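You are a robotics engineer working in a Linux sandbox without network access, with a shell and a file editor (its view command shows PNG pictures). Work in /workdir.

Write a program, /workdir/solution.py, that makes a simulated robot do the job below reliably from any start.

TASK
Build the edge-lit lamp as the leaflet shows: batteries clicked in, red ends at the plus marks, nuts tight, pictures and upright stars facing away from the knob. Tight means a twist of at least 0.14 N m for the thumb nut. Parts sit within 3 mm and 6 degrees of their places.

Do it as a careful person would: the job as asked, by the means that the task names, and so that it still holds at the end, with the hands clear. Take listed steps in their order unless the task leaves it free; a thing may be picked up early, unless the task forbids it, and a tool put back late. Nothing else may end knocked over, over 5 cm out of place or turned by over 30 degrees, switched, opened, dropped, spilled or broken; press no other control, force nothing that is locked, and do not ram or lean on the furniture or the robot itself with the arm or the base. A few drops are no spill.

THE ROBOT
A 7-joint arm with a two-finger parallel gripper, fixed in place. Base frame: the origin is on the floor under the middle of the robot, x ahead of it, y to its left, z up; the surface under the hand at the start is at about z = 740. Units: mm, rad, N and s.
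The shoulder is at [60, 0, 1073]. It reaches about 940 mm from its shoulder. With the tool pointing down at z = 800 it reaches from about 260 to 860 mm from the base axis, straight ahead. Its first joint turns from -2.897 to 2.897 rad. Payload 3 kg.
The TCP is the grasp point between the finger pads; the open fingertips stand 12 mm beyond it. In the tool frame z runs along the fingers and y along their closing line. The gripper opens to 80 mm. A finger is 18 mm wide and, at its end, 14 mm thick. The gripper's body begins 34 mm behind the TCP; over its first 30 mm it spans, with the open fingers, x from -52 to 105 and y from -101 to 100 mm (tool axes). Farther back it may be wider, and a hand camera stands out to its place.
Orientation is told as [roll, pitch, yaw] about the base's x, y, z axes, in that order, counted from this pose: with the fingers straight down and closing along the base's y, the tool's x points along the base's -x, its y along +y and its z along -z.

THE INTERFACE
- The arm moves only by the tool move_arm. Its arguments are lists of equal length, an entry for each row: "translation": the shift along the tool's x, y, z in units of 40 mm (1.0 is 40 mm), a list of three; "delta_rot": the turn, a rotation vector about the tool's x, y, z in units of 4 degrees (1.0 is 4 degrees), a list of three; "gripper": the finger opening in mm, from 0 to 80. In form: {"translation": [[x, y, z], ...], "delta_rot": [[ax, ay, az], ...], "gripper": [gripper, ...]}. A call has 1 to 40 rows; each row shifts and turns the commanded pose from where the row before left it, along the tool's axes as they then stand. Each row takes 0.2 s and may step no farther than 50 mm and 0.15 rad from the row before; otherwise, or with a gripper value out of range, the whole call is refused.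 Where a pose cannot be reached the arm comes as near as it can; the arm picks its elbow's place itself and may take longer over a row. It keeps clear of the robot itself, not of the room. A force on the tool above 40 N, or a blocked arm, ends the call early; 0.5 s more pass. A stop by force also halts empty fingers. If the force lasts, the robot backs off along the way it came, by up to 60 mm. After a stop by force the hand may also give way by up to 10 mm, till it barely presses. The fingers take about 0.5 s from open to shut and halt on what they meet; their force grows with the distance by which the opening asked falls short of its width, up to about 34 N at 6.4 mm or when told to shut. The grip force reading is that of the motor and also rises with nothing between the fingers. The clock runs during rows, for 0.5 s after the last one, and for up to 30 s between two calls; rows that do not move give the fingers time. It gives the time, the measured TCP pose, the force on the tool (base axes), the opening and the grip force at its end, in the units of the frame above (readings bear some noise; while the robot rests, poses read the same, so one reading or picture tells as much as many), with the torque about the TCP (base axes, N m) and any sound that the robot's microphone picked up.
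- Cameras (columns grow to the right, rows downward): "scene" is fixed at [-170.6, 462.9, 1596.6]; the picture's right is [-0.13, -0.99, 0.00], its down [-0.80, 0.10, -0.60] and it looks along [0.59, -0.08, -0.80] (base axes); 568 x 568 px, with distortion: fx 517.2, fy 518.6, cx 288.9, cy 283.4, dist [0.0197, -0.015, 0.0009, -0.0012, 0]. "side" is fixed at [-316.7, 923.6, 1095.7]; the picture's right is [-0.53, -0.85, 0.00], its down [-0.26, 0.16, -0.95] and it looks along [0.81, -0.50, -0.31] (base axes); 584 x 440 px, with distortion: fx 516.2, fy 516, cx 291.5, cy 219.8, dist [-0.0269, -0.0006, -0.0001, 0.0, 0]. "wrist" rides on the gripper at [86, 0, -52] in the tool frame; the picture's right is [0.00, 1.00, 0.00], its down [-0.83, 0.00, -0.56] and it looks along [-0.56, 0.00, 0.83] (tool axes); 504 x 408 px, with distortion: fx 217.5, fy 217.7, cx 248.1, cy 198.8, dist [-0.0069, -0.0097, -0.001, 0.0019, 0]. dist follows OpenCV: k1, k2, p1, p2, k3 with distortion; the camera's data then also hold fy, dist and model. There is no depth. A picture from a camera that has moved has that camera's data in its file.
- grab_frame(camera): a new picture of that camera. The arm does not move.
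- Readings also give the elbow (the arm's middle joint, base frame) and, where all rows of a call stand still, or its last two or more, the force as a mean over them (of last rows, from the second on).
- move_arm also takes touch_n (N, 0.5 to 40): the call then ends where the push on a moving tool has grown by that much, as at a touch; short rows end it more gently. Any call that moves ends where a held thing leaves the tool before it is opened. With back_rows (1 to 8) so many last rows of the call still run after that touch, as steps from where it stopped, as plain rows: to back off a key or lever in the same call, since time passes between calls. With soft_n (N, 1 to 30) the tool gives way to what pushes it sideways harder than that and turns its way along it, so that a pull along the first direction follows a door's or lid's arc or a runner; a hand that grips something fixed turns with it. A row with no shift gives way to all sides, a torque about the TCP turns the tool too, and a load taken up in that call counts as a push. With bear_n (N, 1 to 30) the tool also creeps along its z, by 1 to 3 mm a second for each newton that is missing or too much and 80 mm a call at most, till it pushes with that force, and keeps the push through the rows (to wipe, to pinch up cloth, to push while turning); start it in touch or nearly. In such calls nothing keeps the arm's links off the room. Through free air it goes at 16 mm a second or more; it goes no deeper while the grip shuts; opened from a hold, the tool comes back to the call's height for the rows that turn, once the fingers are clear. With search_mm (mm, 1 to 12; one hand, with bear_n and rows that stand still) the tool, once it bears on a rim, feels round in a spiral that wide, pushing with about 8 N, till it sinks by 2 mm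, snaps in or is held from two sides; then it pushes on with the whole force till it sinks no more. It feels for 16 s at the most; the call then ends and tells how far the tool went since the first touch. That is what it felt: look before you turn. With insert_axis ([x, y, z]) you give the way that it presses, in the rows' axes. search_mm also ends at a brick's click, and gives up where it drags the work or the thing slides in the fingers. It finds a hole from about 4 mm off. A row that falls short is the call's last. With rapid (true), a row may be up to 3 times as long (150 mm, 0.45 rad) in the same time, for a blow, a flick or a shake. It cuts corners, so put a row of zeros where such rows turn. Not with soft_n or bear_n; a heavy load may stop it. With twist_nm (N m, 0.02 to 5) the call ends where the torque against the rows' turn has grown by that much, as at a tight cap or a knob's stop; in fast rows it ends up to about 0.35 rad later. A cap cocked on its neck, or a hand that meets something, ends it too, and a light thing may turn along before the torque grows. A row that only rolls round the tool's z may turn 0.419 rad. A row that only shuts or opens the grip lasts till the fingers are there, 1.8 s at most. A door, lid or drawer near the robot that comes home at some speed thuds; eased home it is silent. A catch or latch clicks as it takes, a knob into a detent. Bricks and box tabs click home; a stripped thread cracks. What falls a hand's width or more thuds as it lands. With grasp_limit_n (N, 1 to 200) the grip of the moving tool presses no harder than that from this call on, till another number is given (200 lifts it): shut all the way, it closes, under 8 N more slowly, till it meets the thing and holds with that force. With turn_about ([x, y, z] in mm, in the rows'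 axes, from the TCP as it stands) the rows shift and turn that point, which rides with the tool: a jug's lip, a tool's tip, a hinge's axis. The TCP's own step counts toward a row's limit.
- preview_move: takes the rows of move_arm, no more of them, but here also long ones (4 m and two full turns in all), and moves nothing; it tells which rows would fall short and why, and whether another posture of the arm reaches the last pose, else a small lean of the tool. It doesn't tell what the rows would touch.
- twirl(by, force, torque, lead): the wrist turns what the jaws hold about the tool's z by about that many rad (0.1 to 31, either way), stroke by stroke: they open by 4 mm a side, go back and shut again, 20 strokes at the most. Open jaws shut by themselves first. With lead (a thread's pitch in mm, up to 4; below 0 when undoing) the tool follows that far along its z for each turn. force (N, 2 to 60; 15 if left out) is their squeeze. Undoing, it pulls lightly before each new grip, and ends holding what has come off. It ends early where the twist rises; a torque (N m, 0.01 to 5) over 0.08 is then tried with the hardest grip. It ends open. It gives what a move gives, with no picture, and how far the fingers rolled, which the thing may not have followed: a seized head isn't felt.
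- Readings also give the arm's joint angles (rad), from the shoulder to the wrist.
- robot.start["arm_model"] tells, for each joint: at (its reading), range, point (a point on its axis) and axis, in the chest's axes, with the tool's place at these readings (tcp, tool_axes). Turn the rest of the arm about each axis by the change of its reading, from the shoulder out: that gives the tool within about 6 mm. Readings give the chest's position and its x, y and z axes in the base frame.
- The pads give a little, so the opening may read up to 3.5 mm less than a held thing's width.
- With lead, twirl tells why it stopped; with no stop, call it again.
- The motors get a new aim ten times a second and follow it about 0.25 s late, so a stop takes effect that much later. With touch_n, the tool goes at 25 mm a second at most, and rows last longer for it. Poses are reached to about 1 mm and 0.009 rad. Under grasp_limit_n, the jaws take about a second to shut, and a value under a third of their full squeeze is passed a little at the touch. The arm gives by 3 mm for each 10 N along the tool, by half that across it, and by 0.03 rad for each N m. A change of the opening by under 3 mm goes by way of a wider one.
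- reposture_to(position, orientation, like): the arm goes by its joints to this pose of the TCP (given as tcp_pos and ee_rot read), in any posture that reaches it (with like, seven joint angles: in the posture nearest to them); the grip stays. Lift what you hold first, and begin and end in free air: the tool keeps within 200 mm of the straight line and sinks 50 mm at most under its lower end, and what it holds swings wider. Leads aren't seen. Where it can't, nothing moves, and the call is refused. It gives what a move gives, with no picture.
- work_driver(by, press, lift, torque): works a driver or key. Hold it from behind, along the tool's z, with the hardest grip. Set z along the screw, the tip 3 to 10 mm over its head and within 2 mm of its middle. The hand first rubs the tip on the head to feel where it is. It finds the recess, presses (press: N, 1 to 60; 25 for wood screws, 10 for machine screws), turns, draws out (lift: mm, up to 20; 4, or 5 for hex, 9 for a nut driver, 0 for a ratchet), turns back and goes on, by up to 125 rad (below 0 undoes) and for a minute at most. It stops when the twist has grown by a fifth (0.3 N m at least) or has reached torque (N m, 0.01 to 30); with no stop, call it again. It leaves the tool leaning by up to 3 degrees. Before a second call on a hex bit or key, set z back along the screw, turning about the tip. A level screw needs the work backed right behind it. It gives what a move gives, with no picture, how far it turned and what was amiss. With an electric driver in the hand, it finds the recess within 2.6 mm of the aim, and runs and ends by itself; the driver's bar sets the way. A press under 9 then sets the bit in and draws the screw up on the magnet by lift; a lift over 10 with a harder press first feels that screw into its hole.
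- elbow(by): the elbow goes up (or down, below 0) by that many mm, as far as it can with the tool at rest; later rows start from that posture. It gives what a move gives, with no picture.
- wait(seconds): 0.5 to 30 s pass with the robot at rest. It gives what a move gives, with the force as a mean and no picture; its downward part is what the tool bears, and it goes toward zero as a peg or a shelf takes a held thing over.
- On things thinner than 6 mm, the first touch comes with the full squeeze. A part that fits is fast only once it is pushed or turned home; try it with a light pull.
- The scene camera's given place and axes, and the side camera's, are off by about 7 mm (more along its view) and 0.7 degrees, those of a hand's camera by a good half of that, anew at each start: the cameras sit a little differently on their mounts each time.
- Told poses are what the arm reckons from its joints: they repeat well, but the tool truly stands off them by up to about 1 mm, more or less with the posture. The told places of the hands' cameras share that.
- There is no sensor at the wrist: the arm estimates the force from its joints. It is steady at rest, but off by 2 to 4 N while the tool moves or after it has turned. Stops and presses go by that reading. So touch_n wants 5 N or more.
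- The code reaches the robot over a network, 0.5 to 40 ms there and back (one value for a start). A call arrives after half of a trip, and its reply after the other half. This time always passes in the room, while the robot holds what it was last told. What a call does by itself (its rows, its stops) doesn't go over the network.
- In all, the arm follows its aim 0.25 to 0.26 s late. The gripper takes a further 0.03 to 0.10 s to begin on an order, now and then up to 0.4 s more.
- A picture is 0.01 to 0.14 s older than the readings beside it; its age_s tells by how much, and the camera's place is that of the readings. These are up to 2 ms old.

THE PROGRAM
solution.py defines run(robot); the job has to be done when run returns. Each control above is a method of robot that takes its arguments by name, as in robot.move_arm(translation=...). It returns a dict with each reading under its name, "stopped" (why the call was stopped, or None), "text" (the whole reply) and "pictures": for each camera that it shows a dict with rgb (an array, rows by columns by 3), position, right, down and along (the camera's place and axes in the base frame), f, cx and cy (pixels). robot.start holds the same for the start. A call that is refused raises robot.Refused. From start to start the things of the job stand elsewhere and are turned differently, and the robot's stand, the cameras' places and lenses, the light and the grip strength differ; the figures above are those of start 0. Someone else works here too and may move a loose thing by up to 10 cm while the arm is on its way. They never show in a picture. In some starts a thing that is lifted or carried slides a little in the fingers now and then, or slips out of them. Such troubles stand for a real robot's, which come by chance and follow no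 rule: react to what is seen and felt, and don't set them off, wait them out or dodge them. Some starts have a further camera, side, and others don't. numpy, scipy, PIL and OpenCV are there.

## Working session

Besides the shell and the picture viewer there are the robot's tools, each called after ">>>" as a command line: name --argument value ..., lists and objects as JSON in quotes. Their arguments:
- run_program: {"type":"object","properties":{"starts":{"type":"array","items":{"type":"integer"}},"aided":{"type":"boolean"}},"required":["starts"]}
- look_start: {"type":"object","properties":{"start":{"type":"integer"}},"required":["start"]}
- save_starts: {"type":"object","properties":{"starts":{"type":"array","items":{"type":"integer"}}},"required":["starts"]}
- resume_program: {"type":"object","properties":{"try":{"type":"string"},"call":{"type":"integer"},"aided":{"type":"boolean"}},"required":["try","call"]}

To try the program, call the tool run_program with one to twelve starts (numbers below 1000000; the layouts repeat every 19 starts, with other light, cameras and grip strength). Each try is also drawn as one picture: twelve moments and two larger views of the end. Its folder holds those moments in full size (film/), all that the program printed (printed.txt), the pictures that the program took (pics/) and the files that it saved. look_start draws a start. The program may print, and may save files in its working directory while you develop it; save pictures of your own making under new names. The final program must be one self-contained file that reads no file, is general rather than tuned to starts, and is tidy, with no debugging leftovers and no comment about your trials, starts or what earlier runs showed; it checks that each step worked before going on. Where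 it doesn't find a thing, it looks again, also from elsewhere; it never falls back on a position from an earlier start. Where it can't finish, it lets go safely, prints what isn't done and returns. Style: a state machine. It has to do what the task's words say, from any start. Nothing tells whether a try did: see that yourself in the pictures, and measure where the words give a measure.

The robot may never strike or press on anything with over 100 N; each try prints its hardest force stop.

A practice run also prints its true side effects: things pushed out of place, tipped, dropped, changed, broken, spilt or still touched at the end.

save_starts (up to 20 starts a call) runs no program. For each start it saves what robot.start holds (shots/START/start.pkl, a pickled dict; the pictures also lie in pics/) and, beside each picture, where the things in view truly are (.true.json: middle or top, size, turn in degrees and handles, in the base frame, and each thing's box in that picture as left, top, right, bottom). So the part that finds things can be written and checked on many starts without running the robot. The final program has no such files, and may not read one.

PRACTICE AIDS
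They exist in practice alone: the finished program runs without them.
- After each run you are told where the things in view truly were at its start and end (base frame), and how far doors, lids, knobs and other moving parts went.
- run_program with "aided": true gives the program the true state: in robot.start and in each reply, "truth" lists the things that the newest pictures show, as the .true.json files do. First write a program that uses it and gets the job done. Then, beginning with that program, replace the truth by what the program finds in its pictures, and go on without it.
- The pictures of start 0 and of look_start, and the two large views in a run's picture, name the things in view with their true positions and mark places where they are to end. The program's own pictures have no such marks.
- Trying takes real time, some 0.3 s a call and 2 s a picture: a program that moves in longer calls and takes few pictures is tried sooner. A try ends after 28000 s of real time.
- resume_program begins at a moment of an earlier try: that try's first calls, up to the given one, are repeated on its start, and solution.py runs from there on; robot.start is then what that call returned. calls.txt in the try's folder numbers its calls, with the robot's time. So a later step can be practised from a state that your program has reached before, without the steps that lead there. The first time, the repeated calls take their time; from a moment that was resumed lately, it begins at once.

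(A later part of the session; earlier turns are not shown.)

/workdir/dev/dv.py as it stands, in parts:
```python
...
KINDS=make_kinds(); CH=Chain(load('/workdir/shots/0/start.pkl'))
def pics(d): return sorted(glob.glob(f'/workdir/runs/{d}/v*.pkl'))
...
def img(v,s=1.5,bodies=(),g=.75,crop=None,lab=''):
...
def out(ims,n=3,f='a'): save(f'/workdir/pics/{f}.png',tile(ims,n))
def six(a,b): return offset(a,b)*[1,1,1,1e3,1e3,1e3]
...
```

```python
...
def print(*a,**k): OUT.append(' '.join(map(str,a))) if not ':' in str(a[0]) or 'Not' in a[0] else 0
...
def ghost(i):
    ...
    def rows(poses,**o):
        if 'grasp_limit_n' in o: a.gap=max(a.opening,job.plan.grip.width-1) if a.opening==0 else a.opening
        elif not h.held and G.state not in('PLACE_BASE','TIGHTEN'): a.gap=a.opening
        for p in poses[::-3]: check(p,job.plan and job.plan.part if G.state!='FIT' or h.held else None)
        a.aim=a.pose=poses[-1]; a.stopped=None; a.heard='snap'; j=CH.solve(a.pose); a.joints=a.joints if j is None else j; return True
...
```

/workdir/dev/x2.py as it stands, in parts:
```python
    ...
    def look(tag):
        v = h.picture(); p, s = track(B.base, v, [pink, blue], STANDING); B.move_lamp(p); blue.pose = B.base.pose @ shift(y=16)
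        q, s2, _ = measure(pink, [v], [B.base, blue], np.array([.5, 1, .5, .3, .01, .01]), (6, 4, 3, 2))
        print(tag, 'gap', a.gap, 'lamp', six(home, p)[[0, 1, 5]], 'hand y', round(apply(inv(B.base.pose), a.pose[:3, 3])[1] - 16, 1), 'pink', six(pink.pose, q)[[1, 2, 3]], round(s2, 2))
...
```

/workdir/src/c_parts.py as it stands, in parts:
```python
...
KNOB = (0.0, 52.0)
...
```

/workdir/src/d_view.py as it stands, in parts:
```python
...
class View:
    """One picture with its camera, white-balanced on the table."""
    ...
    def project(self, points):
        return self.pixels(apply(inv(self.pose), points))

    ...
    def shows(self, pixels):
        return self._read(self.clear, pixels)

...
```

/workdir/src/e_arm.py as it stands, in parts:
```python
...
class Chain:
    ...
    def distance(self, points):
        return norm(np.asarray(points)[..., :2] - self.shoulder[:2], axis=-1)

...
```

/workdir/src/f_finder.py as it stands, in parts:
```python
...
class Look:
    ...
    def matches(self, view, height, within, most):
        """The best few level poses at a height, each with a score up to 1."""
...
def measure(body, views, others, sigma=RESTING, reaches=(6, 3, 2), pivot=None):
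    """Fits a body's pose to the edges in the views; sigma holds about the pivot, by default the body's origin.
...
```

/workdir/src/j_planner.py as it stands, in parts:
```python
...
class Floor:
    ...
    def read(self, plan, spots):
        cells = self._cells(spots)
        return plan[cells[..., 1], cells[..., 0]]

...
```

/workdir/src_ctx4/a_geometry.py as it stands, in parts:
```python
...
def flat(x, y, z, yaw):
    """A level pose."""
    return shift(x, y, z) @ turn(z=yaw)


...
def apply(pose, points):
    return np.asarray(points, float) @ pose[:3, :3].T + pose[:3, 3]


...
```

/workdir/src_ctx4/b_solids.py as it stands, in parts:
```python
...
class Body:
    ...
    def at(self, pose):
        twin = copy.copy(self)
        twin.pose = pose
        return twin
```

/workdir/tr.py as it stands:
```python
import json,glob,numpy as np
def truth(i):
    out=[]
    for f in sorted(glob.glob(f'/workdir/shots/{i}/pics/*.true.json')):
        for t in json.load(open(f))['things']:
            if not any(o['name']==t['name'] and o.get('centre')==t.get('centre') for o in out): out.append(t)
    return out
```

```bash
cd /workdir; sed -i "s/a.gap=max(a.opening,job.plan.grip.width-1)/a.gap=(19 if G.state=='PLACE_BASE' else job.plan.grip.width-1)/; s/check(p,job.plan and job.plan.part if/check(p,B.base if G.state=='PLACE_BASE' else job.plan and job.plan.part if/" dev/ghost.py; cat > dev/f5.py <<'EOF'
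exec(open('/workdir/dev/dv.py').read())
ims=[]
for i in (13,14,15,16,18,3):
    t=[t for t in truth(i) if t['name']=='slotted deck'][0]; P=flat(*t['centre'][:2],760,math.radians(t['yaw'])); k=KINDS['deck']
    vs=[View(c,c['tcp'],c['gap']) for c in map(load,pics(f'007_start{i}' if i>3 else '012_start22')[:3])]
    print(i,'knob r',round(CH.distance(apply(P,(*KNOB,26)))),end=' ')
    for v in vs:
        for sc,p in k.look.matches(v,760,lambda P:CH.distance(P)<930,2):
            q,sh,db=measure(k.at(p),[v],[]); print(six(P,p)[[0,1,5]].round(),round(sc,2),round(sh,2),end='; ')
        print('|',end=' ')
    print()
    v=max(vs,key=lambda v:v.shows(v.project(apply(P,k.points))).mean()); ims.append(img(v,1))
out(ims)
EOF
python dev/f5.py; cp pics/a.png pics/b.png; timeout 540 python dev/ghost.py 2>&1 | tail -30
```

```text
13 knob r 860 [  -97.  -412. -2269.] 0.84 0.0; [  -84.  -428. -1995.] 0.83 0.0; | [  35. -378.  192.] 0.79 0.26; [  -4. -376.   44.] 0.78 0.26; | [ 500. -337.  332.] 0.76 0.04; [ 570. -359.  122.] 0.75 0.28; | 
14 knob r 901 [ 614. -360. 2810.] 0.79 0.01; [ 625. -386. 2880.] 0.78 0.01; | [ -41. -395. -704.] 0.8 0.0; [  -24.  -406. -1157.] 0.79 0.0; | [ -80. -468.  -38.] 0.82 0.0; [ -95. -467.  -12.] 0.82 0.0; | 
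15 knob r 908 [ 105. -451.  262.] 0.82 0.0; [  79. -449.  120.] 0.81 0.0; | [ 133. -374.  206.] 0.78 0.24; [ 110. -372.  184.] 0.77 0.24; | [ 890. -289.  367.] 0.77 0.4; [ 875. -272.  157.] 0.76 0.0; | 
16 knob r 909 [ 516. -453. -111.] 0.74 0.37; [ 469. -428.  175.] 0.73 0.03; | [  -41.  -400. -1459.] 0.8 0.0; [ -40. -382.  -28.] 0.79 0.2; | [-118. -450. -175.] 0.82 0.0; [ -97. -458. -221.] 0.81 0.0; | 
18 knob r 896 [ -56. -464.  -29.] 0.83 0.0; [ -73. -482. -401.] 0.82 0.0; | [ -21. -388.   68.] 0.81 0.0; [    8.  -352. -2775.] 0.81 0.0; | [  613.  -347. -2915.] 0.79 0.03; [  581.  -323. -2985.] 0.76 0.19; | 
3 knob r 905 [ 4.  5. 17.] 0.85 0.99; [-254. -429. 2007.] 0.83 0.11; | [ 5. -1. 17.] 0.98 1.0; [   -8.  -363. -2077.] 0.75 0.02; | [ 541. -342. -308.] 0.73 0.04; [ 558. -348. -106.] 0.72 0.35; | 
0: battery(4.6) rack28[] pink pane(0.6 [ 21. 109.] -0.3) The lamp is built. 14s
1: park-nut(0.2) park-battery(0.0) park-battery(1.8) base[-20. -70. 300.] star panel(3.9) pink pane(2.4 [-48.  60.] 0.8) The lamp is built. 19s
2: park-blue bar(0.0) base[-14. -52. 200.] rack28[] battery(5.2) pink pane(0.6 [ 21. 109.] -0.3) The lamp is built. 15s
3: park-nut(0.1) park-battery(0.2) base[ -106.    -3. -1200.] pulldeck pulldeck pink pane(1.0 [ 21. 109.] 0.0) The lamp is built. 16s
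4: battery(3.7) pink pane(0.6 [ 21. 109.] -0.3) [FIT green pane: way=-2] The lamp is built. 15s
5: park-nut(0.0) park-pink bar(0.0) base[-28. -14.   0.] battery(6.7) park-nut(1.8) !A PLACE IS OUT OF REACH 13s
7: !THERE IS NO PLACE WITHIN REACH FOR THE BASE 6s
6: base[ -17.  -39. -100.] star panel(3.9) pink pane(3.1 [-48.  60.] 0.8) [FIT pink pane: palm=-0.0] green pane(2.7 [-50.  74.] 0.8) The lamp is built. 15s
9: base[-36.  -5.   0.] park-nut(1.4) !A PLACE IS OUT OF REACH 11s
8: park-pink bar(0.3) base[-26. -30. 200.] park-battery(5.5) [PICK battery: finger=-4.0] park-nut(1.5) pink pane(0.6 [ 21. 109.] -0.3) The lamp is built. 20s
10: park-battery(0.0) park-pink bar(0.1) park-nut(0.6) base[   5. -103.  400.] battery(3.0) star panel(3.9) park-nut(1.4) park-nut(2.5) pink pane(2.7 [-48.  60.] 0.8) The lamp is built. 24s
11: base[-50.   5.   0.] battery(5.6) [VERI nut: way=5] pink pane(0.6 [ 21. 109.] -0.3) The lamp is built. 20s
12: base[-23. -21. 300.] park-nut(1.2) rack65[] pink pane(0.6 [ 21. 109.] -0.3) green pane(3.4 [-55.  77.] 0.7) The lamp is built. 18s
13: park-nut(0.1) park-nut(0.1) base[-19.  61. 200.] battery(3.1) [FIT battery: finger=-1.4] [FIT star panel: way=6] rack90[] pink pane(1.0 [ 21. 109.] 0.0) green pane(4.4 [-55.  77.] 0.6) [FIT green pane: way=-2] The lamp is built. 22s
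14: park-nut(0.0) park-nut(0.0) park-nut(0.1) base[ -76.  -95. 1400.] battery(6.9) pulldeck park-nut(1.4) rack65[] pink pane(1.0 [ 21. 109.] 0.0) green pane(3.4 [-55.  77.] 0.7) The lamp is built. 21s
15: park-nut(0.0) park-battery(0.0) park-nut(0.1) base[ -46. -107.    0.] pulldeck pulldeck [VERI nut: way=3] rack45[] pink pane(0.6 [ 21. 109.] -0.3) The lamp is built. 19s
16: park-battery(1.0) base[-28. -28. 200.] battery(4.1) pulldeck pink pane(1.8 [ 21. 109.] 0.0) The lamp is built. 15s
17: park-battery(0.0) park-nut(0.1) park-battery(1.0) base[  97.  -15. -100.] [FIT long panel: way=1] star panel(5.5) rack45[] pink pane(3.2 [ 23. 114.] 0.3) !THE GREEN PANE CAN'T BE REACHED 28s
18: park-nut(0.0) park-nut(0.0) park-nut(0.0) park-nut(0.1) park-blue bar(1.7) park-battery(3.2) base[ -37. -154. 1400.] battery(3.7) [FIT battery: finger=-1.6] pulldeck rack28[] pink pane(0.6 [ 21. 109.] -0.3) The lamp is built. 48s
```

```bash
cd /workdir; ls; wc -l src/*.py; cat build.sh
```

```text
build.sh
dev
pics
runs
shots
solution.py
src
src_ctx4
start0
tr.py
   99 src/a_geometry.py
   97 src/b_solids.py
  103 src/c_parts.py
  202 src/d_view.py
  140 src/e_arm.py
  152 src/f_finder.py
  145 src/g_kinds.py
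  144 src/h_bench.py
  142 src/i_worker.py
  175 src/j_planner.py
  256 src/k_handler.py
  346 src/l_job.py
 2001 total
#!/bin/bash
# build.sh FILES... -> solution.py
cd /workdir; cat "$@" > solution.py; python -c "import ast;ast.parse(open('solution.py').read())" && wc -l solution.py
```

```bash
cd /workdir; cat src/a_geometry.py src/b_solids.py src/c_parts.py
```

```text
"""Builds the edge-lit lamp in the leaflet's order, guided by the wrist camera and by touch.

Lengths are in mm and angles in rad. Poses are 4 x 4 matrices. In the lamp's own frame x runs
to the right as seen from the front, y towards the batteries, and z up from the base plate.
"""
import copy
import math
from enum import Enum, auto
from functools import lru_cache
from itertools import product

import cv2
import numpy as np

cv2.setNumThreads(1)

# ---------------------------------------------------------------------------- geometry

UP = np.array([0.0, 0.0, 1.0])
FINGERS_DOWN = np.diag([-1.0, 1.0, -1.0, 1.0])
inv = np.linalg.inv
norm = np.linalg.norm


def shift(x=0.0, y=0.0, z=0.0):
    pose = np.eye(4)
    pose[:3, 3] = x, y, z
    return pose


def turn(x=0.0, y=0.0, z=0.0):
    """The turn by a rotation vector."""
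    pose = np.eye(4)
    pose[:3, :3] = cv2.Rodrigues(np.array([x, y, z], float))[0]
    return pose


def flat(x, y, z, yaw):
    """A level pose."""
    return shift(x, y, z) @ turn(z=yaw)


def nudge(six):
    return shift(*six[:3]) @ turn(*six[3:])


def offset(a, b):
    """The shift and rotation vector that lead from pose a to pose b, in a's axes."""
    step = inv(a) @ b
    return np.r_[step[:3, 3], cv2.Rodrigues(step[:3, :3])[0].ravel()]


def apply(pose, points):
    return np.asarray(points, float) @ pose[:3, :3].T + pose[:3, 3]


def lattice(xs, ys, zs):
    return np.array(list(product(*map(np.atleast_1d, (xs, ys, zs)))), float).reshape(-1, 3)


def in_plan(points):
    """Points seen from above, as complex numbers."""
    return np.asarray(points)[..., :2] @ [1, 1j]


def yaw_of(pose):
    return math.atan2(-pose[0, 1], pose[1, 1])


def wrap(angle):
    return (angle + math.pi) % (2 * math.pi) - math.pi


def unit(vector):
    return vector / np.maximum(norm(vector, axis=-1, keepdims=True), 1e-9)


def raised(pose, height):
    return shift(z=height) @ pose


def hand_at(point, yaw, lean=0.0):
    """A tool pose with the camera looking towards yaw; a positive lean points the fingers that way too."""
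    return flat(*point, yaw) @ turn(y=-lean) @ FINGERS_DOWN


def least_squares(misfit, sigma, start=None, rounds=4, spread=0.3):
    """Robust Gauss-Newton fit of parameters that are expected within sigma of zero."""
    x = np.zeros(len(sigma)) if start is None else start.copy()
    steps = np.minimum(sigma, 1e-3)
    for _ in range(rounds):
        error = misfit(x)
        slope = np.stack([(misfit(x + step * axis) - error) / step
                          for step, axis in zip(steps, np.eye(len(x)))], 1)
        scale = max(spread, 1.5 * np.median(np.abs(error)))
        weight = 0.25 / (scale ** 2 + error ** 2) * scale ** 2 / (scale ** 2 + 0.1 * error ** 2)
        normal = slope.T @ (slope * weight[:, None]) + np.diag(sigma ** -2.0)
        x -= np.linalg.solve(normal, slope.T @ (weight * error) + x / sigma ** 2)
    return x, np.sqrt(np.diag(inv(normal)))


# ---------------------------------------------------------------------------- solid models

FAR = 40.0
# Colours relative to the table's, as red, green, blue.
TONES = {
    "pale": (1.0, 1.0, 1.0), "print": (0.45, 0.3, 0.22), "black": (0.15, 0.15, 0.15),
    "green": (0.15, 0.6, 0.33), "pink": (0.8, 0.3, 0.52), "blue": (0.17, 0.35, 0.72),
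    "red": (0.8, 0.2, 0.17), "navy": (0.17, 0.2, 0.3), "wood": (0.55, 0.36, 0.23),
    "birch": (1.0, 0.97, 0.82), "brass": (0.65, 0.46, 0.08), "slot": (0.15, 0.1, 0.07),
    "grey": (0.3, 0.32, 0.35), "steel": (0.7, 0.7, 0.72), "unknown": (math.nan,) * 3,
}


class Solid:
    """A convex prism: an outline in x and y, drawn along z and then placed."""

    def __init__(self, outline, low, high, tone, place=np.eye(4), spacing=2.5):
        outline = cv2.convexHull(np.array(outline, np.float32))[:, 0].astype(float)
        count = len(outline)
        sides = unit(np.roll(outline, -1, 0) - outline) @ [[0, -1, 0], [1, 0, 0]]
        bottom, top = (np.c_[outline, np.full(count, z)] for z in (low, high))
        self.shade, self.tone = tone, np.array(TONES[tone])
        self.corners = apply(place, np.vstack([bottom, top]))
        self.normals = np.vstack([sides, -UP, UP]) @ place[:3, :3].T
        self.levels = (self.corners @ self.normals.T).max(0)
        points, tangents, faces = [], [], []
        for i in range(count):
            j = (i + 1) % count
            for a, b, pair in ((i, j, (i, count)), (count + i, count + j, (i, count + 1)), (j, count + j, (i, j))):
                line = self.corners[b] - self.corners[a]
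                n = max(1, round(norm(line) / spacing)) if norm(line) > 0.5 else 0
                points += [self.corners[a] + line * (k + 0.5) / n for k in range(n)]
                tangents += [unit(line)] * n
                faces += [self.normals[list(pair)]] * n
        self.points, self.tangents, self.faces = np.array(points), np.array(tangents), np.array(faces)
        cap = apply(place, lattice(*(np.arange(a + 8, b - 6, 8) for a, b in zip(outline.min(0), outline.max(0))), high))
        self.cap = cap[self.distances(cap) < 0.01]

    def depths(self, eye, rays):
        """How far along each ray the solid is met; infinite for a miss."""
        towards = rays @ self.normals.T
        with np.errstate(divide="ignore", invalid="ignore"):
            reach = (self.levels - self.normals @ eye) / towards
        enter = np.where(towards < 0, reach, 0.0).max(1)
        leave = np.where(towards >= 0, reach, np.inf).min(1)
        return np.where(enter < leave, enter, np.inf)

    def placed(self, pose):
        twin = copy.copy(self)
        twin.corners, twin.points, twin.cap = (apply(pose, p) for p in (self.corners, self.points, self.cap))
        twin.normals, twin.tangents, twin.faces = (v @ pose[:3, :3].T for v in (self.normals, self.tangents, self.faces))
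        twin.levels = self.levels + twin.normals @ pose[:3, 3]
        return twin

    def distances(self, points):
        """A lower bound of each point's distance from the solid."""
        return (points @ self.normals.T - self.levels).max(1)


ALONG_X = np.array([[0, 0, 1, 0], [1, 0, 0, 0], [0, 1, 0, 0], [0, 0, 0, 1.0]])
ALONG_Y = np.array([[1, 0, 0, 0], [0, 0, -1, 0], [0, 1, 0, 0], [0, 0, 0, 1.0]])


def box(xs, ys, zs, tone, spacing=2.5):
    return Solid(list(product(xs, ys)), min(zs), max(zs), tone, spacing=spacing)


def disc(x, y, radius, zs, tone, place=np.eye(4), sides=24):
    angles = np.arange(sides) * 2 * math.pi / sides
    return Solid(np.c_[x + radius * np.cos(angles), y + radius * np.sin(angles)], *zs, tone, place)


def span(middle, half):
    return middle - half, middle + half


class Body:
    """A rigid thing made of solids, at a pose; the pose is None while it is not known."""

    def __init__(self, name, solids, pose=None):
        self.name, self.solids, self.pose = name, solids, pose
        self.corners = np.vstack([solid.corners for solid in solids])
        points = np.vstack([self.corners] + [part for solid in solids for part in (solid.points, solid.cap)])
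        self.points = points[np.unique(np.floor(points / 3), axis=0, return_index=True)[1]]

    def distance(self, points):
        """How near the points come to the body."""
        local = apply(inv(self.pose), points)
        local = local[((local > self.corners.min(0) - FAR) & (local < self.corners.max(0) + FAR)).all(1)]
        return min(solid.distances(local).min(initial=FAR) for solid in self.solids)

    def at(self, pose):
        twin = copy.copy(self)
        twin.pose = pose
        return twin


# ---------------------------------------------------------------------------- the kit

PLATE_HEIGHT = 11.0
POST_HEIGHT = 33.8
DECK_THICKNESS = 5.0
DECK_TOP = POST_HEIGHT + DECK_THICKNESS
STUD_TOP = 47.0
GROOVE_FLOOR = 11.5
ROWS = {"blue": 16.0, "pink": -12.0, "green": -40.0}
CLIPS = (-57.0, 0.0, 57.0)
CLIP_ROW, CLIP_HEIGHT = 48.0, 10.8
STUDS = [(-103.0, 78.0), (103.0, 78.0), (103.0, -78.0), (-103.0, -78.0)]
KNOB = (0.0, 52.0)
PANE_TOPS = {
    "blue": [(-58, 138), (-40, 152), (0, 152), (35, 140), (58, 118)],
    "pink": [(-58, 62), (24, 118), (58, 85.3)],
    "green": [(-58, 80), (-25, 80), (20, 70.5), (58, 55)],
}
PANELS = {"left panel": (141, "print"), "right panel": (141, "print"),
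          "long panel": (191, "print"), "star panel": (191, "birch")}
BATTEN_HEIGHT = 20.0
MAT_THICKNESS = 5.0
RACK_FLOOR = 6.0
RACK_SLOTS = {"left panel": -132.0, "right panel": -88.0, "long panel": -44.0, "star panel": 0.0,
              "green pane": 44.0, "pink pane": 88.0, "blue pane": 132.0}
FINGERTIP = 12.0


def base_solids():
    solids = [box((-110, 110), (-85, 85), (-PLATE_HEIGHT, 0), "pale", 6)]
    for (x, y) in STUDS:
        for xs, ys in (((95.9, 110), (70.9, 85)), ((90, 95.9), (79.5, 85)), ((90, 95.9), (70.9, 74.5)),
                       ((90, 99.5), (65, 70.9)), ((104.5, 110), (65, 70.9))):
            solids.append(box(np.copysign(xs, x), np.copysign(ys, y), (0, POST_HEIGHT), "black"))
        solids.append(disc(x, y, 2.5, (POST_HEIGHT, STUD_TOP), "unknown", sides=8))
    for side, (tone, y) in product((-1, 1), ROWS.items()):
        solids.append(disc(side * 74, y, 6.1, (0, 0.1), tone))
        solids.append(box((side * 60.6, side * 63.6), span(y, 10.6), (0, 5.8), "black"))
        solids += [box((side * 42, side * 60.6), span(y + wall, 1.5), (0, 5.8), "black") for wall in (-9.1, 9.1)]
    for x, end in product(CLIPS, (-18, 18)):
        solids += [box(span(x + end, 3), span(CLIP_ROW + jaw, 1.5), (0, 11.2), "black") for jaw in (-8.9, 8.9)]
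        solids.append(box(span(x + end, 3), span(CLIP_ROW, 7.4), (0, 3), "unknown"))
    solids += [box(span(x, 2), span(CLIP_ROW, 6), (0, 15), "unknown") for x in (-85.5, -28.5, 28.5, 85.5)]
    return solids


def bar_solids(tone):
    walls = [Solid([(side * 2.4, GROOVE_FLOOR), (side * 7, GROOVE_FLOOR), (side * 7, 18), (side * 5.2, 17.9)],
                   -60, 60, tone, ALONG_X) for side in (-1, 1)]
    strip = box((-58, 58), (-2.3, 2.3), (GROOVE_FLOOR, GROOVE_FLOOR + 0.3), "pale")
    return [box((-60, 60), (-7, 7), (0, GROOVE_FLOOR), tone, 1.5), *walls, strip]


def battery_solids():
    return [disc(0, 0, 7, (-24, 12.2), "navy", ALONG_X), disc(0, 0, 7, (12.2, 24), "red", ALONG_X)]


def panel_solids(length, tone):
    return [box(span(0, length / 2), (-2, 2), (0, 33), tone, 1.3)]


def deck_solids():
    solids = [box((-114, 114), (-89, 89), (0, DECK_THICKNESS), "wood"),
              disc(*KNOB, 14, (DECK_THICKNESS, 26.3), "black")]
    face = (DECK_THICKNESS, DECK_THICKNESS + 0.05)
    solids += [box((-58.9, 58.9), span(y, 2.6), face, "slot") for y in ROWS.values()]
    return solids + [disc(x, y, 3.2, face, "unknown", sides=8) for x, y in STUDS]


def nut_solids():
    return [disc(0, 0, 10.6, (0, 11.5), "brass"), disc(0, 0, 8.7, (11.5, 14), "brass")]


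def pane_solids(tone):
    return [Solid([(-58, 0), (58, 0), *PANE_TOPS[tone]], -2, 2, tone, ALONG_Y, 1.3)]


def rack_solids():
    return [box((-45, 45), (-150, 22), (-RACK_FLOOR, 12), "grey"), box((-45, 45), (22, 150), (-RACK_FLOOR, 28), "grey")]


def mat_solids():
    return [box((-32, 32), (-43, 43), (0, MAT_THICKNESS), "grey")]


@lru_cache(maxsize=None)
def fingers(gap):
    """The two fingers at an opening, in the tool's axes."""
    outlines = (((0, FINGERTIP), (13.8, FINGERTIP), (15.3, -5), (0, -5)),
                ((8, -5), (15.3, -5), (25, -20), (26, -36), (9, -36)))
    return Body("fingers", [Solid([(side * (gap / 2 + y), z) for y, z in outline], -9.5, 9.5, "unknown", ALONG_X)
                            for outline in outlines for side in (-1, 1)])


PALM = Body("palm", [
    Solid([(-19, -35), (19, -35), (31, -70), (31, -105), (-31, -105), (-31, -70)], -102, 102, "unknown", ALONG_Y, 4),
    Solid([(96, -44), (114, -62), (92, -88), (30, -95), (30, -82), (74, -60)], -16, 16, "unknown", ALONG_Y, 4),
    box((-53, -25), (-22, 22), (-86, -47), "unknown", 4),
    disc(0, 0, 48, (-260, -105), "unknown", sides=12),
    box((-48, 80), (-48, 88), (-145, -105), "unknown", 8),
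])
```

```bash
cd /workdir; cat src/d_view.py src/e_arm.py
```

```text
# ---------------------------------------------------------------------------- pictures

# The wrist camera's nominal pose on the tool: columns are the picture's right, down and along.
MOUNT = shift(86.3, 0.0, -52.0) @ turn(y=-0.5972) @ turn(z=math.pi / 2)
CONTRAST = 1.3 * np.eye(3) - 1.0 / 3.0
# Middle hue and half its range in degrees, range of saturation, range of value.
SHADES = {
    "green": (140, 26, (0.18, 2), (0.2, 9)), "pink": (333, 19, (0.17, 2), (0.3, 9)),
    "blue": (218, 19, (0.25, 2), (0.35, 9)), "red": (0, 14, (0.38, 2), (0.42, 9)),
    "green dot": (146, 35, (0.11, 2), (0.4, 9)), "pink dot": (333, 25, (0.14, 2), (0.45, 9)),
    "blue dot": (218, 25, (0.16, 2), (0.5, 9)), "navy": (226, 35, (0.12, 0.62), (-1, 0.66)),
    "brass": (44, 13, (0.45, 2), (0.4, 9)), "wood": (22, 12, (0.3, 0.72), (0.33, 0.95)),
    "print": (22, 22, (0.2, 2), (-1, 0.85)), "black": (0, 360, (-1, 2), (-1, 0.42)),
    "grey": (0, 360, (-1, 0.27), (0.17, 0.62)), "pale": (0, 360, (-1, 0.17), (0.48, 9)),
    "table": (0, 360, (-1, 0.13), (0.64, 9)),
}


class View:
    """One picture with its camera, white-balanced on the table."""

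    def __init__(self, picture, tool=None, gap=80.0, mount=MOUNT):
        self.focal = np.array([picture["f"], picture["fy"]], float)
        self.centre = np.array([picture["cx"], picture["cy"]], float)
        self.dist = np.array(picture["dist"], float)
        self.pose = np.eye(4)
        self.pose[:3] = np.array([picture[key] for key in ("right", "down", "along", "position")], float).T
        left, _, right = np.linalg.svd(self.pose[:3, :3])
        self.pose[:3, :3] = left @ right
        self.tool = None
        rgb = np.asarray(picture["rgb"], np.float32)
        self.clear = np.zeros(rgb.shape[:2], bool)
        self.clear[2:-2, 2:-2] = True
        if tool is not None:
            self.tool = self.pose @ inv(MOUNT)
            self.tool[:3, 3] = tool
            self.pose = self.tool @ mount
            self.clear &= ~self._hand_mask(gap)
        self.rgb = rgb / self._white(rgb[self.clear][::15])
        self._likeness = {}

    def _hand_mask(self, gap):
        mask = np.zeros(self.clear.shape, np.uint8)
        palm = self.project(apply(self.tool, [(29, -15, -33), (29, 15, -33)]))
        mask[int(palm[:, 1].min()):] = 1
        for solid in fingers(round(gap)).solids:
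            outline = np.rint(self.project(apply(self.tool, solid.corners))).astype(np.int32)
            cv2.fillConvexPoly(mask, cv2.convexHull(outline), 1)
        return cv2.dilate(mask, np.ones((9, 9), np.uint8)) > 0

    @staticmethod
    def _white(pixels):
        pixels = pixels[np.ptp(pixels, axis=1) < 0.3 * pixels.max(1)]
        level = pixels.sum(1)
        low, high = np.percentile(level, [60, 90])
        return np.median(pixels[(level >= low) & (level <= high)], axis=0).astype(np.float32)

    def pixels(self, local):
        """Where points given in the camera's axes show."""
        x, y = np.moveaxis(np.clip(local[..., :2] / np.maximum(local[..., 2:], 1e-3), -1.8, 1.8), -1, 0)
        k1, k2, p1, p2, k3 = self.dist
        r = x * x + y * y
        gain = 1 + r * (k1 + r * (k2 + r * k3))
        bent = np.stack([x * gain + 2 * p1 * x * y + p2 * (r + 2 * x * x),
                         y * gain + 2 * p2 * x * y + p1 * (r + 2 * y * y)], -1)
        return bent * self.focal + self.centre

    def project(self, points):
        return self.pixels(apply(inv(self.pose), points))

    def rays(self, pixels):
        ideal = (pixels - self.centre) / self.focal
        for _ in range(3):
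            ideal = ideal + (pixels - self.pixels(np.c_[ideal, np.ones(len(ideal))])) / self.focal
        return unit(np.c_[ideal, np.ones(len(ideal))]) @ self.pose[:3, :3].T

    def ground(self, pixels, height):
        """Where the pixels' rays meet a level plane."""
        rays = self.rays(np.asarray(pixels, float).reshape(-1, 2))
        return self.pose[:3, 3] + rays * ((height - self.pose[2, 3]) / np.minimum(rays[:, 2:], -1e-3))

    def _read(self, picture, pixels):
        columns, rows = np.moveaxis(np.rint(np.clip(pixels, 0, np.array(picture.shape[::-1]) - 1)).astype(int), -1, 0)
        return picture[rows, columns]

    def shows(self, pixels):
        return self._read(self.clear, pixels)

    def colours(self, pixels):
        grid = pixels.reshape(len(pixels), -1, 2).astype(np.float32)
        taken = cv2.remap(self.rgb, grid, None, cv2.INTER_CUBIC, borderMode=cv2.BORDER_REPLICATE)
        return taken.reshape(*pixels.shape[:-1], 3)

    def likeness(self, shade):
        """How much each pixel looks like a shade, from 0 to 1."""
        if shade not in self._likeness:
            hue, saturation, value = cv2.split(cv2.cvtColor(cv2.GaussianBlur(self.rgb, (0, 0), 0.6), cv2.COLOR_RGB2HSV))
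            middle, half, saturations, values = SHADES[shade]
            inside = [(half - np.abs((hue - middle + 180) % 360 - 180)) / 8,
                      (saturation - saturations[0]) / 0.1, (saturations[1] - saturation) / 0.1,
                      (value - values[0]) / 0.1, (values[1] - value) / 0.1]
            self._likeness[shade] = np.clip(np.min(inside, axis=0) + 0.5, 0, 1)
        return self._likeness[shade]

    def probe(self, shade, points, unseen=0.5):
        """The likeness at points of the room; a shade may begin with "not "."""
        pixels = self.project(points)
        found = self._read(self.likeness(shade.removeprefix("not ")), pixels)
        return np.where(self.shows(pixels), 1 - found if shade.startswith("not ") else found, unseen)

    def tones(self, pixels, bodies):
        """The colour that the models predict at each pixel, and the solid that gives it."""
        rays = self.rays(pixels)
        nearest = np.full(len(pixels), np.inf)
        tones = np.ones((len(pixels), 3))
        owners = np.zeros(len(pixels), np.int64)
        for body in bodies:
            to_camera = inv(self.pose) @ body.pose
            eye, local = inv(to_camera)[:3, 3], rays @ body.pose[:3, :3]
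            for solid in body.solids:
                corners = apply(to_camera, solid.corners)
                if corners[:, 2].min() > 5:
                    outline = self.pixels(corners)
                    near = np.flatnonzero(((pixels > outline.min(0) - 3) & (pixels < outline.max(0) + 3)).all(1))
                else:
                    near = np.arange(len(pixels) if corners[:, 2].max() > 0 else 0)
                if len(near):
                    depth = solid.depths(eye, local[near])
                    first = depth < nearest[near]
                    hit = near[first]
                    nearest[hit], tones[hit], owners[hit] = depth[first], solid.tone, id(solid)
        return tones, owners


class Edges:
    """The outline of a body as one view should show it, matched with the edges that it does show."""

    def __init__(self, view, body, others, reach, most=900):
        self.view = view
        self.points, self.normals, self.found = np.zeros((0, 3)), np.zeros((0, 2)), np.zeros((0, 2))
        self.expected = 0
        points, tangents, outward, owners = self._outline(view, body)
        where = view.project(apply(body.pose, points))
        along = view.project(apply(body.pose, points + 0.2 * tangents)) - where
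        normals = unit(along) @ [[0, 1.0], [-1.0, 0]]
        normals *= np.sign(((view.project(apply(body.pose, points + 0.2 * outward)) - where) * normals).sum(1))[:, None]
        keep = np.flatnonzero(view.shows(where) & (norm(along, axis=1) > 0.02))
        keep = keep[::len(keep) // (3 * most) + 1]
        if not len(keep):
            return
        points, where, normals, owners = points[keep], where[keep], normals[keep], owners[keep]
        probes = where + np.array([-0.1, -1.5, 0.3, 2.5])[:, None, None] * normals
        tones, met = view.tones(probes.reshape(-1, 2), [body, *others])
        tones = tones.reshape(4, -1, 3)
        contrast = (tones[0] - tones[2]) @ CONTRAST
        keep = ((met[:len(points)] == owners) & (norm(contrast, axis=1) > 0.1)
                & (norm(tones[1] - tones[0], axis=1) < 0.1) & (norm(tones[3] - tones[2], axis=1) < 0.3))
        self.expected = int(keep.sum())
        if self.expected:
            self._search(points[keep], where[keep], normals[keep], contrast[keep], reach)

    @staticmethod
    def _outline(view, body):
        eye = apply(inv(body.pose), view.pose[:3, 3])
        parts = []
        for solid in body.solids:
            facing = np.einsum("nkj,nj->nk", solid.faces, eye - solid.points) > 0
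            rim = (facing[:, 0] != facing[:, 1]) & np.isfinite(solid.tone[0])
            parts.append((solid.points[rim], solid.tangents[rim], solid.faces[rim].sum(1),
                          np.full(rim.sum(), id(solid))))
        return [np.concatenate(column) for column in zip(*parts)]

    def _search(self, points, where, normals, contrast, reach):
        steps = np.arange(-reach - 2, reach + 2.1, 0.5)
        across = normals @ [[0, 1.0], [-1.0, 0]]
        line = where[:, None] + steps[:, None] * normals[:, None]
        colours = sum(self.view.colours(line + side * across[:, None]) for side in (-0.8, 0.0, 0.8)) / 3
        weights = contrast @ CONTRAST / (contrast ** 2).sum(1)[:, None]
        fall, light_fall = (self._fall(np.einsum("nsc,nc->ns", values, weights))
                            for values in (colours, np.maximum(colours, 0) ** 2.2))
        steps = steps[2:-2]
        inner = fall[:, 2:-2]
        peak = (inner >= fall[:, 1:-3]) & (inner > fall[:, 3:-1]) & (inner > 0.2)
        score = peak * np.minimum(inner, 0.9) * (1 - 0.45 * (steps[2:-2] / reach) ** 2)
        best, rows = score.argmax(1) + 2, np.arange(len(points))
        # Lenses blur the light itself, so the edge is placed on linear values.
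        best += np.argmax([light_fall[rows, best + k] for k in (-1, 0, 1)], 0) - 1
        before, top, after = (light_fall[rows, best + k] for k in (-1, 0, 1))
        slide = steps[best] + np.clip(0.25 * (after - before) / np.maximum(2 * top - before - after, 1e-6), -0.4, 0.4)
        good = score.max(1) > 0
        self.points, self.normals = points[good], normals[good]
        self.found = (where + slide[:, None] * normals)[good]

    @staticmethod
    def _fall(profile):
        return profile[:, :-4] + profile[:, 1:-3] - profile[:, 3:-1] - profile[:, 4:]

    def misfit(self, to_camera):
        """Signed pixel distances of the model's edge points from the edges found."""
        return ((self.view.pixels(apply(to_camera, self.points)) - self.found) * self.normals).sum(1)


# ---------------------------------------------------------------------------- the arm

ROW_TIME = 0.2
FULL_STRETCH = 713.0


class Setback(Exception):
    """A step did not work and has to be tried anew."""


class Chain:
    """The arm's seven joints."""

    def __init__(self, start):
        model, chest = start["arm_model"], np.array(start["chest position"])
        self.rest, self.limits = np.array(model["at"]), np.array(model["range"])
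        self.points, self.axes = np.array(model["point"]) + chest, unit(np.array(model["axis"]))
        self.tool = shift(*(model["tcp"] + chest))
        self.tool[:3, :3] = np.array(model["tool_axes"]).T
        self.shoulder = self.points[1]
        wrist = apply(inv(self.tool), self.points[5])
        self.wrist_back, self.wrist_aside = -wrist[2], norm(wrist[:2])

    def forward(self, joints):
        """The tool's pose, and a point on each joint's axis with that axis."""
        pose, points, axes = np.eye(4), [], []
        for point, axis, angle in zip(self.points, self.axes, joints - self.rest):
            points.append(apply(pose, point))
            axes.append(pose[:3, :3] @ axis)
            step = turn(*axis * angle)
            step[:3, 3] = point - step[:3, :3] @ point
            pose = pose @ step
        return pose @ self.tool, np.array(points), np.array(axes)

    def stretch(self, pose):
        """The least distance of the wrist from the shoulder with the tool at this pose."""
        shoulder = apply(inv(pose), self.shoulder)
        return math.hypot(shoulder[2] + self.wrist_back, norm(shoulder[:2]) - self.wrist_aside)

    def bearing(self, point):
        return math.atan2(point[1] - self.shoulder[1], point[0] - self.shoulder[0])

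    def distance(self, points):
        return norm(np.asarray(points)[..., :2] - self.shoulder[:2], axis=-1)

    def around(self, bearing, distance, height):
        return np.array([*(self.shoulder[:2] + distance * np.array([math.cos(bearing), math.sin(bearing)])), height])

    def solve(self, pose):
        """Joint angles for a pose with the elbow up, or None."""
        bearing, (low, high) = self.bearing(pose[:3, 3]), self.limits.T
        middle = (low[6] + high[6]) / 2
        joints = np.array([bearing, 0.6, 0, 1.6, 0, 0.9, middle + wrap(bearing - yaw_of(pose) - middle)])
        for count in range(60):
            now, points, axes = self.forward(joints)
            error = np.r_[(pose - now)[:3, 3] / 300, cv2.Rodrigues(pose[:3, :3] @ now[:3, :3].T)[0].ravel()]
            if count > 12 and norm(error) < 1e-3:
                return joints if (joints > low + 0.04).all() and (joints < high - 0.04).all() else None
            slope = np.vstack([np.cross(axes, now[:3, 3] - points).T / 300, axes.T])
            inverse = slope.T @ inv(slope @ slope.T + 1e-4 * np.eye(6))
            upright = -0.4 * joints * (np.arange(7) == 2) * (count < 12)
            step = inverse @ (error - slope @ upright) + upright
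            joints = joints + step * min(1.0, 0.4 / max(np.abs(step).max(), 1e-9))
        return None


class Arm:
    """Moves in terms of poses. The aim is the pose last asked for, the pose is the one measured."""

    def __init__(self, robot):
        self.robot, self.chain = robot, Chain(robot.start)
        self.opening = robot.start["finger_gap"]
        self._read(robot.start)

    def _read(self, reply, aim=None):
        roll, pitch, yaw = reply["ee_rot"]
        self.pose = shift(*reply["tcp_pos"]) @ turn(z=yaw) @ turn(y=pitch) @ turn(x=roll) @ FINGERS_DOWN
        self.gap, self.joints = reply["finger_gap"], np.array(reply["joint angles"])
        self.stopped, self.heard = reply["stopped"], str(reply.get("heard"))
        self.aim = self.pose if aim is None or self.stopped else aim
        return not self.stopped

    def _rows(self, poses, **options):
        for first in range(0, len(poses), 40):
            batch = poses[first:first + 40]
            rows = np.array([offset(a, b) for a, b in zip([self.aim, *batch], batch)])
            reply = self.robot.move_arm(translation=(rows[:, :3] / 40).tolist(),
                                        delta_rot=(np.degrees(rows[:, 3:]) / 4).tolist(),
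                                        gripper=[float(np.clip(self.opening, 0, 80))] * len(rows), **options)
            if not self._read(reply, batch[-1]):
                return False
        return True

    def move(self, *goals, speed=150.0, rest=0, **options):
        """Goes through the poses in straight lines; false if the move was stopped."""
        poses = []
        for start, goal in zip([self.aim, *goals], goals):
            way = offset(start, goal)
            count = max(1, math.ceil(norm(way[:3]) / (speed * ROW_TIME)), math.ceil(norm(way[3:]) / 0.12))
            poses += [start @ nudge(way * (i + 1) / count) for i in range(count)]
        return self._rows(poses + poses[-1:] * rest, **options)

    def feel(self, step, speed=9.0, touch_n=8.0):
        """Shifts the tool until it touches something; true if it went all the way."""
        start, way = self.aim, unit(step)
        if self.move(shift(*step) @ start, speed=speed, touch_n=touch_n):
            return True
        if norm(offset(start, self.pose)[3:]) < 0.02:
            self.aim = shift(*way * ((self.pose - start)[:3, 3] @ way)) @ start
        return False

    def swing(self, goal, joints, splits=3):
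        """Goes to a pose by the joints, in halves where the whole way is refused."""
        upright = goal @ FINGERS_DOWN
        angles = [math.atan2(upright[2, 1], upright[2, 2]), -math.asin(upright[2, 0]),
                  math.atan2(upright[1, 0], upright[0, 0])]
        try:
            reply = self.robot.reposture_to(position=goal[:3, 3].tolist(), orientation=angles, like=joints.tolist())
        except self.robot.Refused:
            if not splits:
                raise
            half = (self.joints + joints) / 2
            return self.swing(self.chain.forward(half)[0], half, splits - 1) and self.swing(goal, joints, splits - 1)
        return self._read(reply, goal)

    def grip(self, opening, force=200.0):
        self.opening = opening
        self._rows([self.aim] * 2, grasp_limit_n=force)

    def twirl(self, **options):
        """Turns what is between the jaws; gives how far the fingers rolled."""
        reply = self.robot.twirl(**options)
        self._read(reply)
        self.opening = self.gap
        return reply["fingers rolled"]

    def picture(self, camera):
        return self.robot.grab_frame(camera=camera)["pictures"][camera]
```

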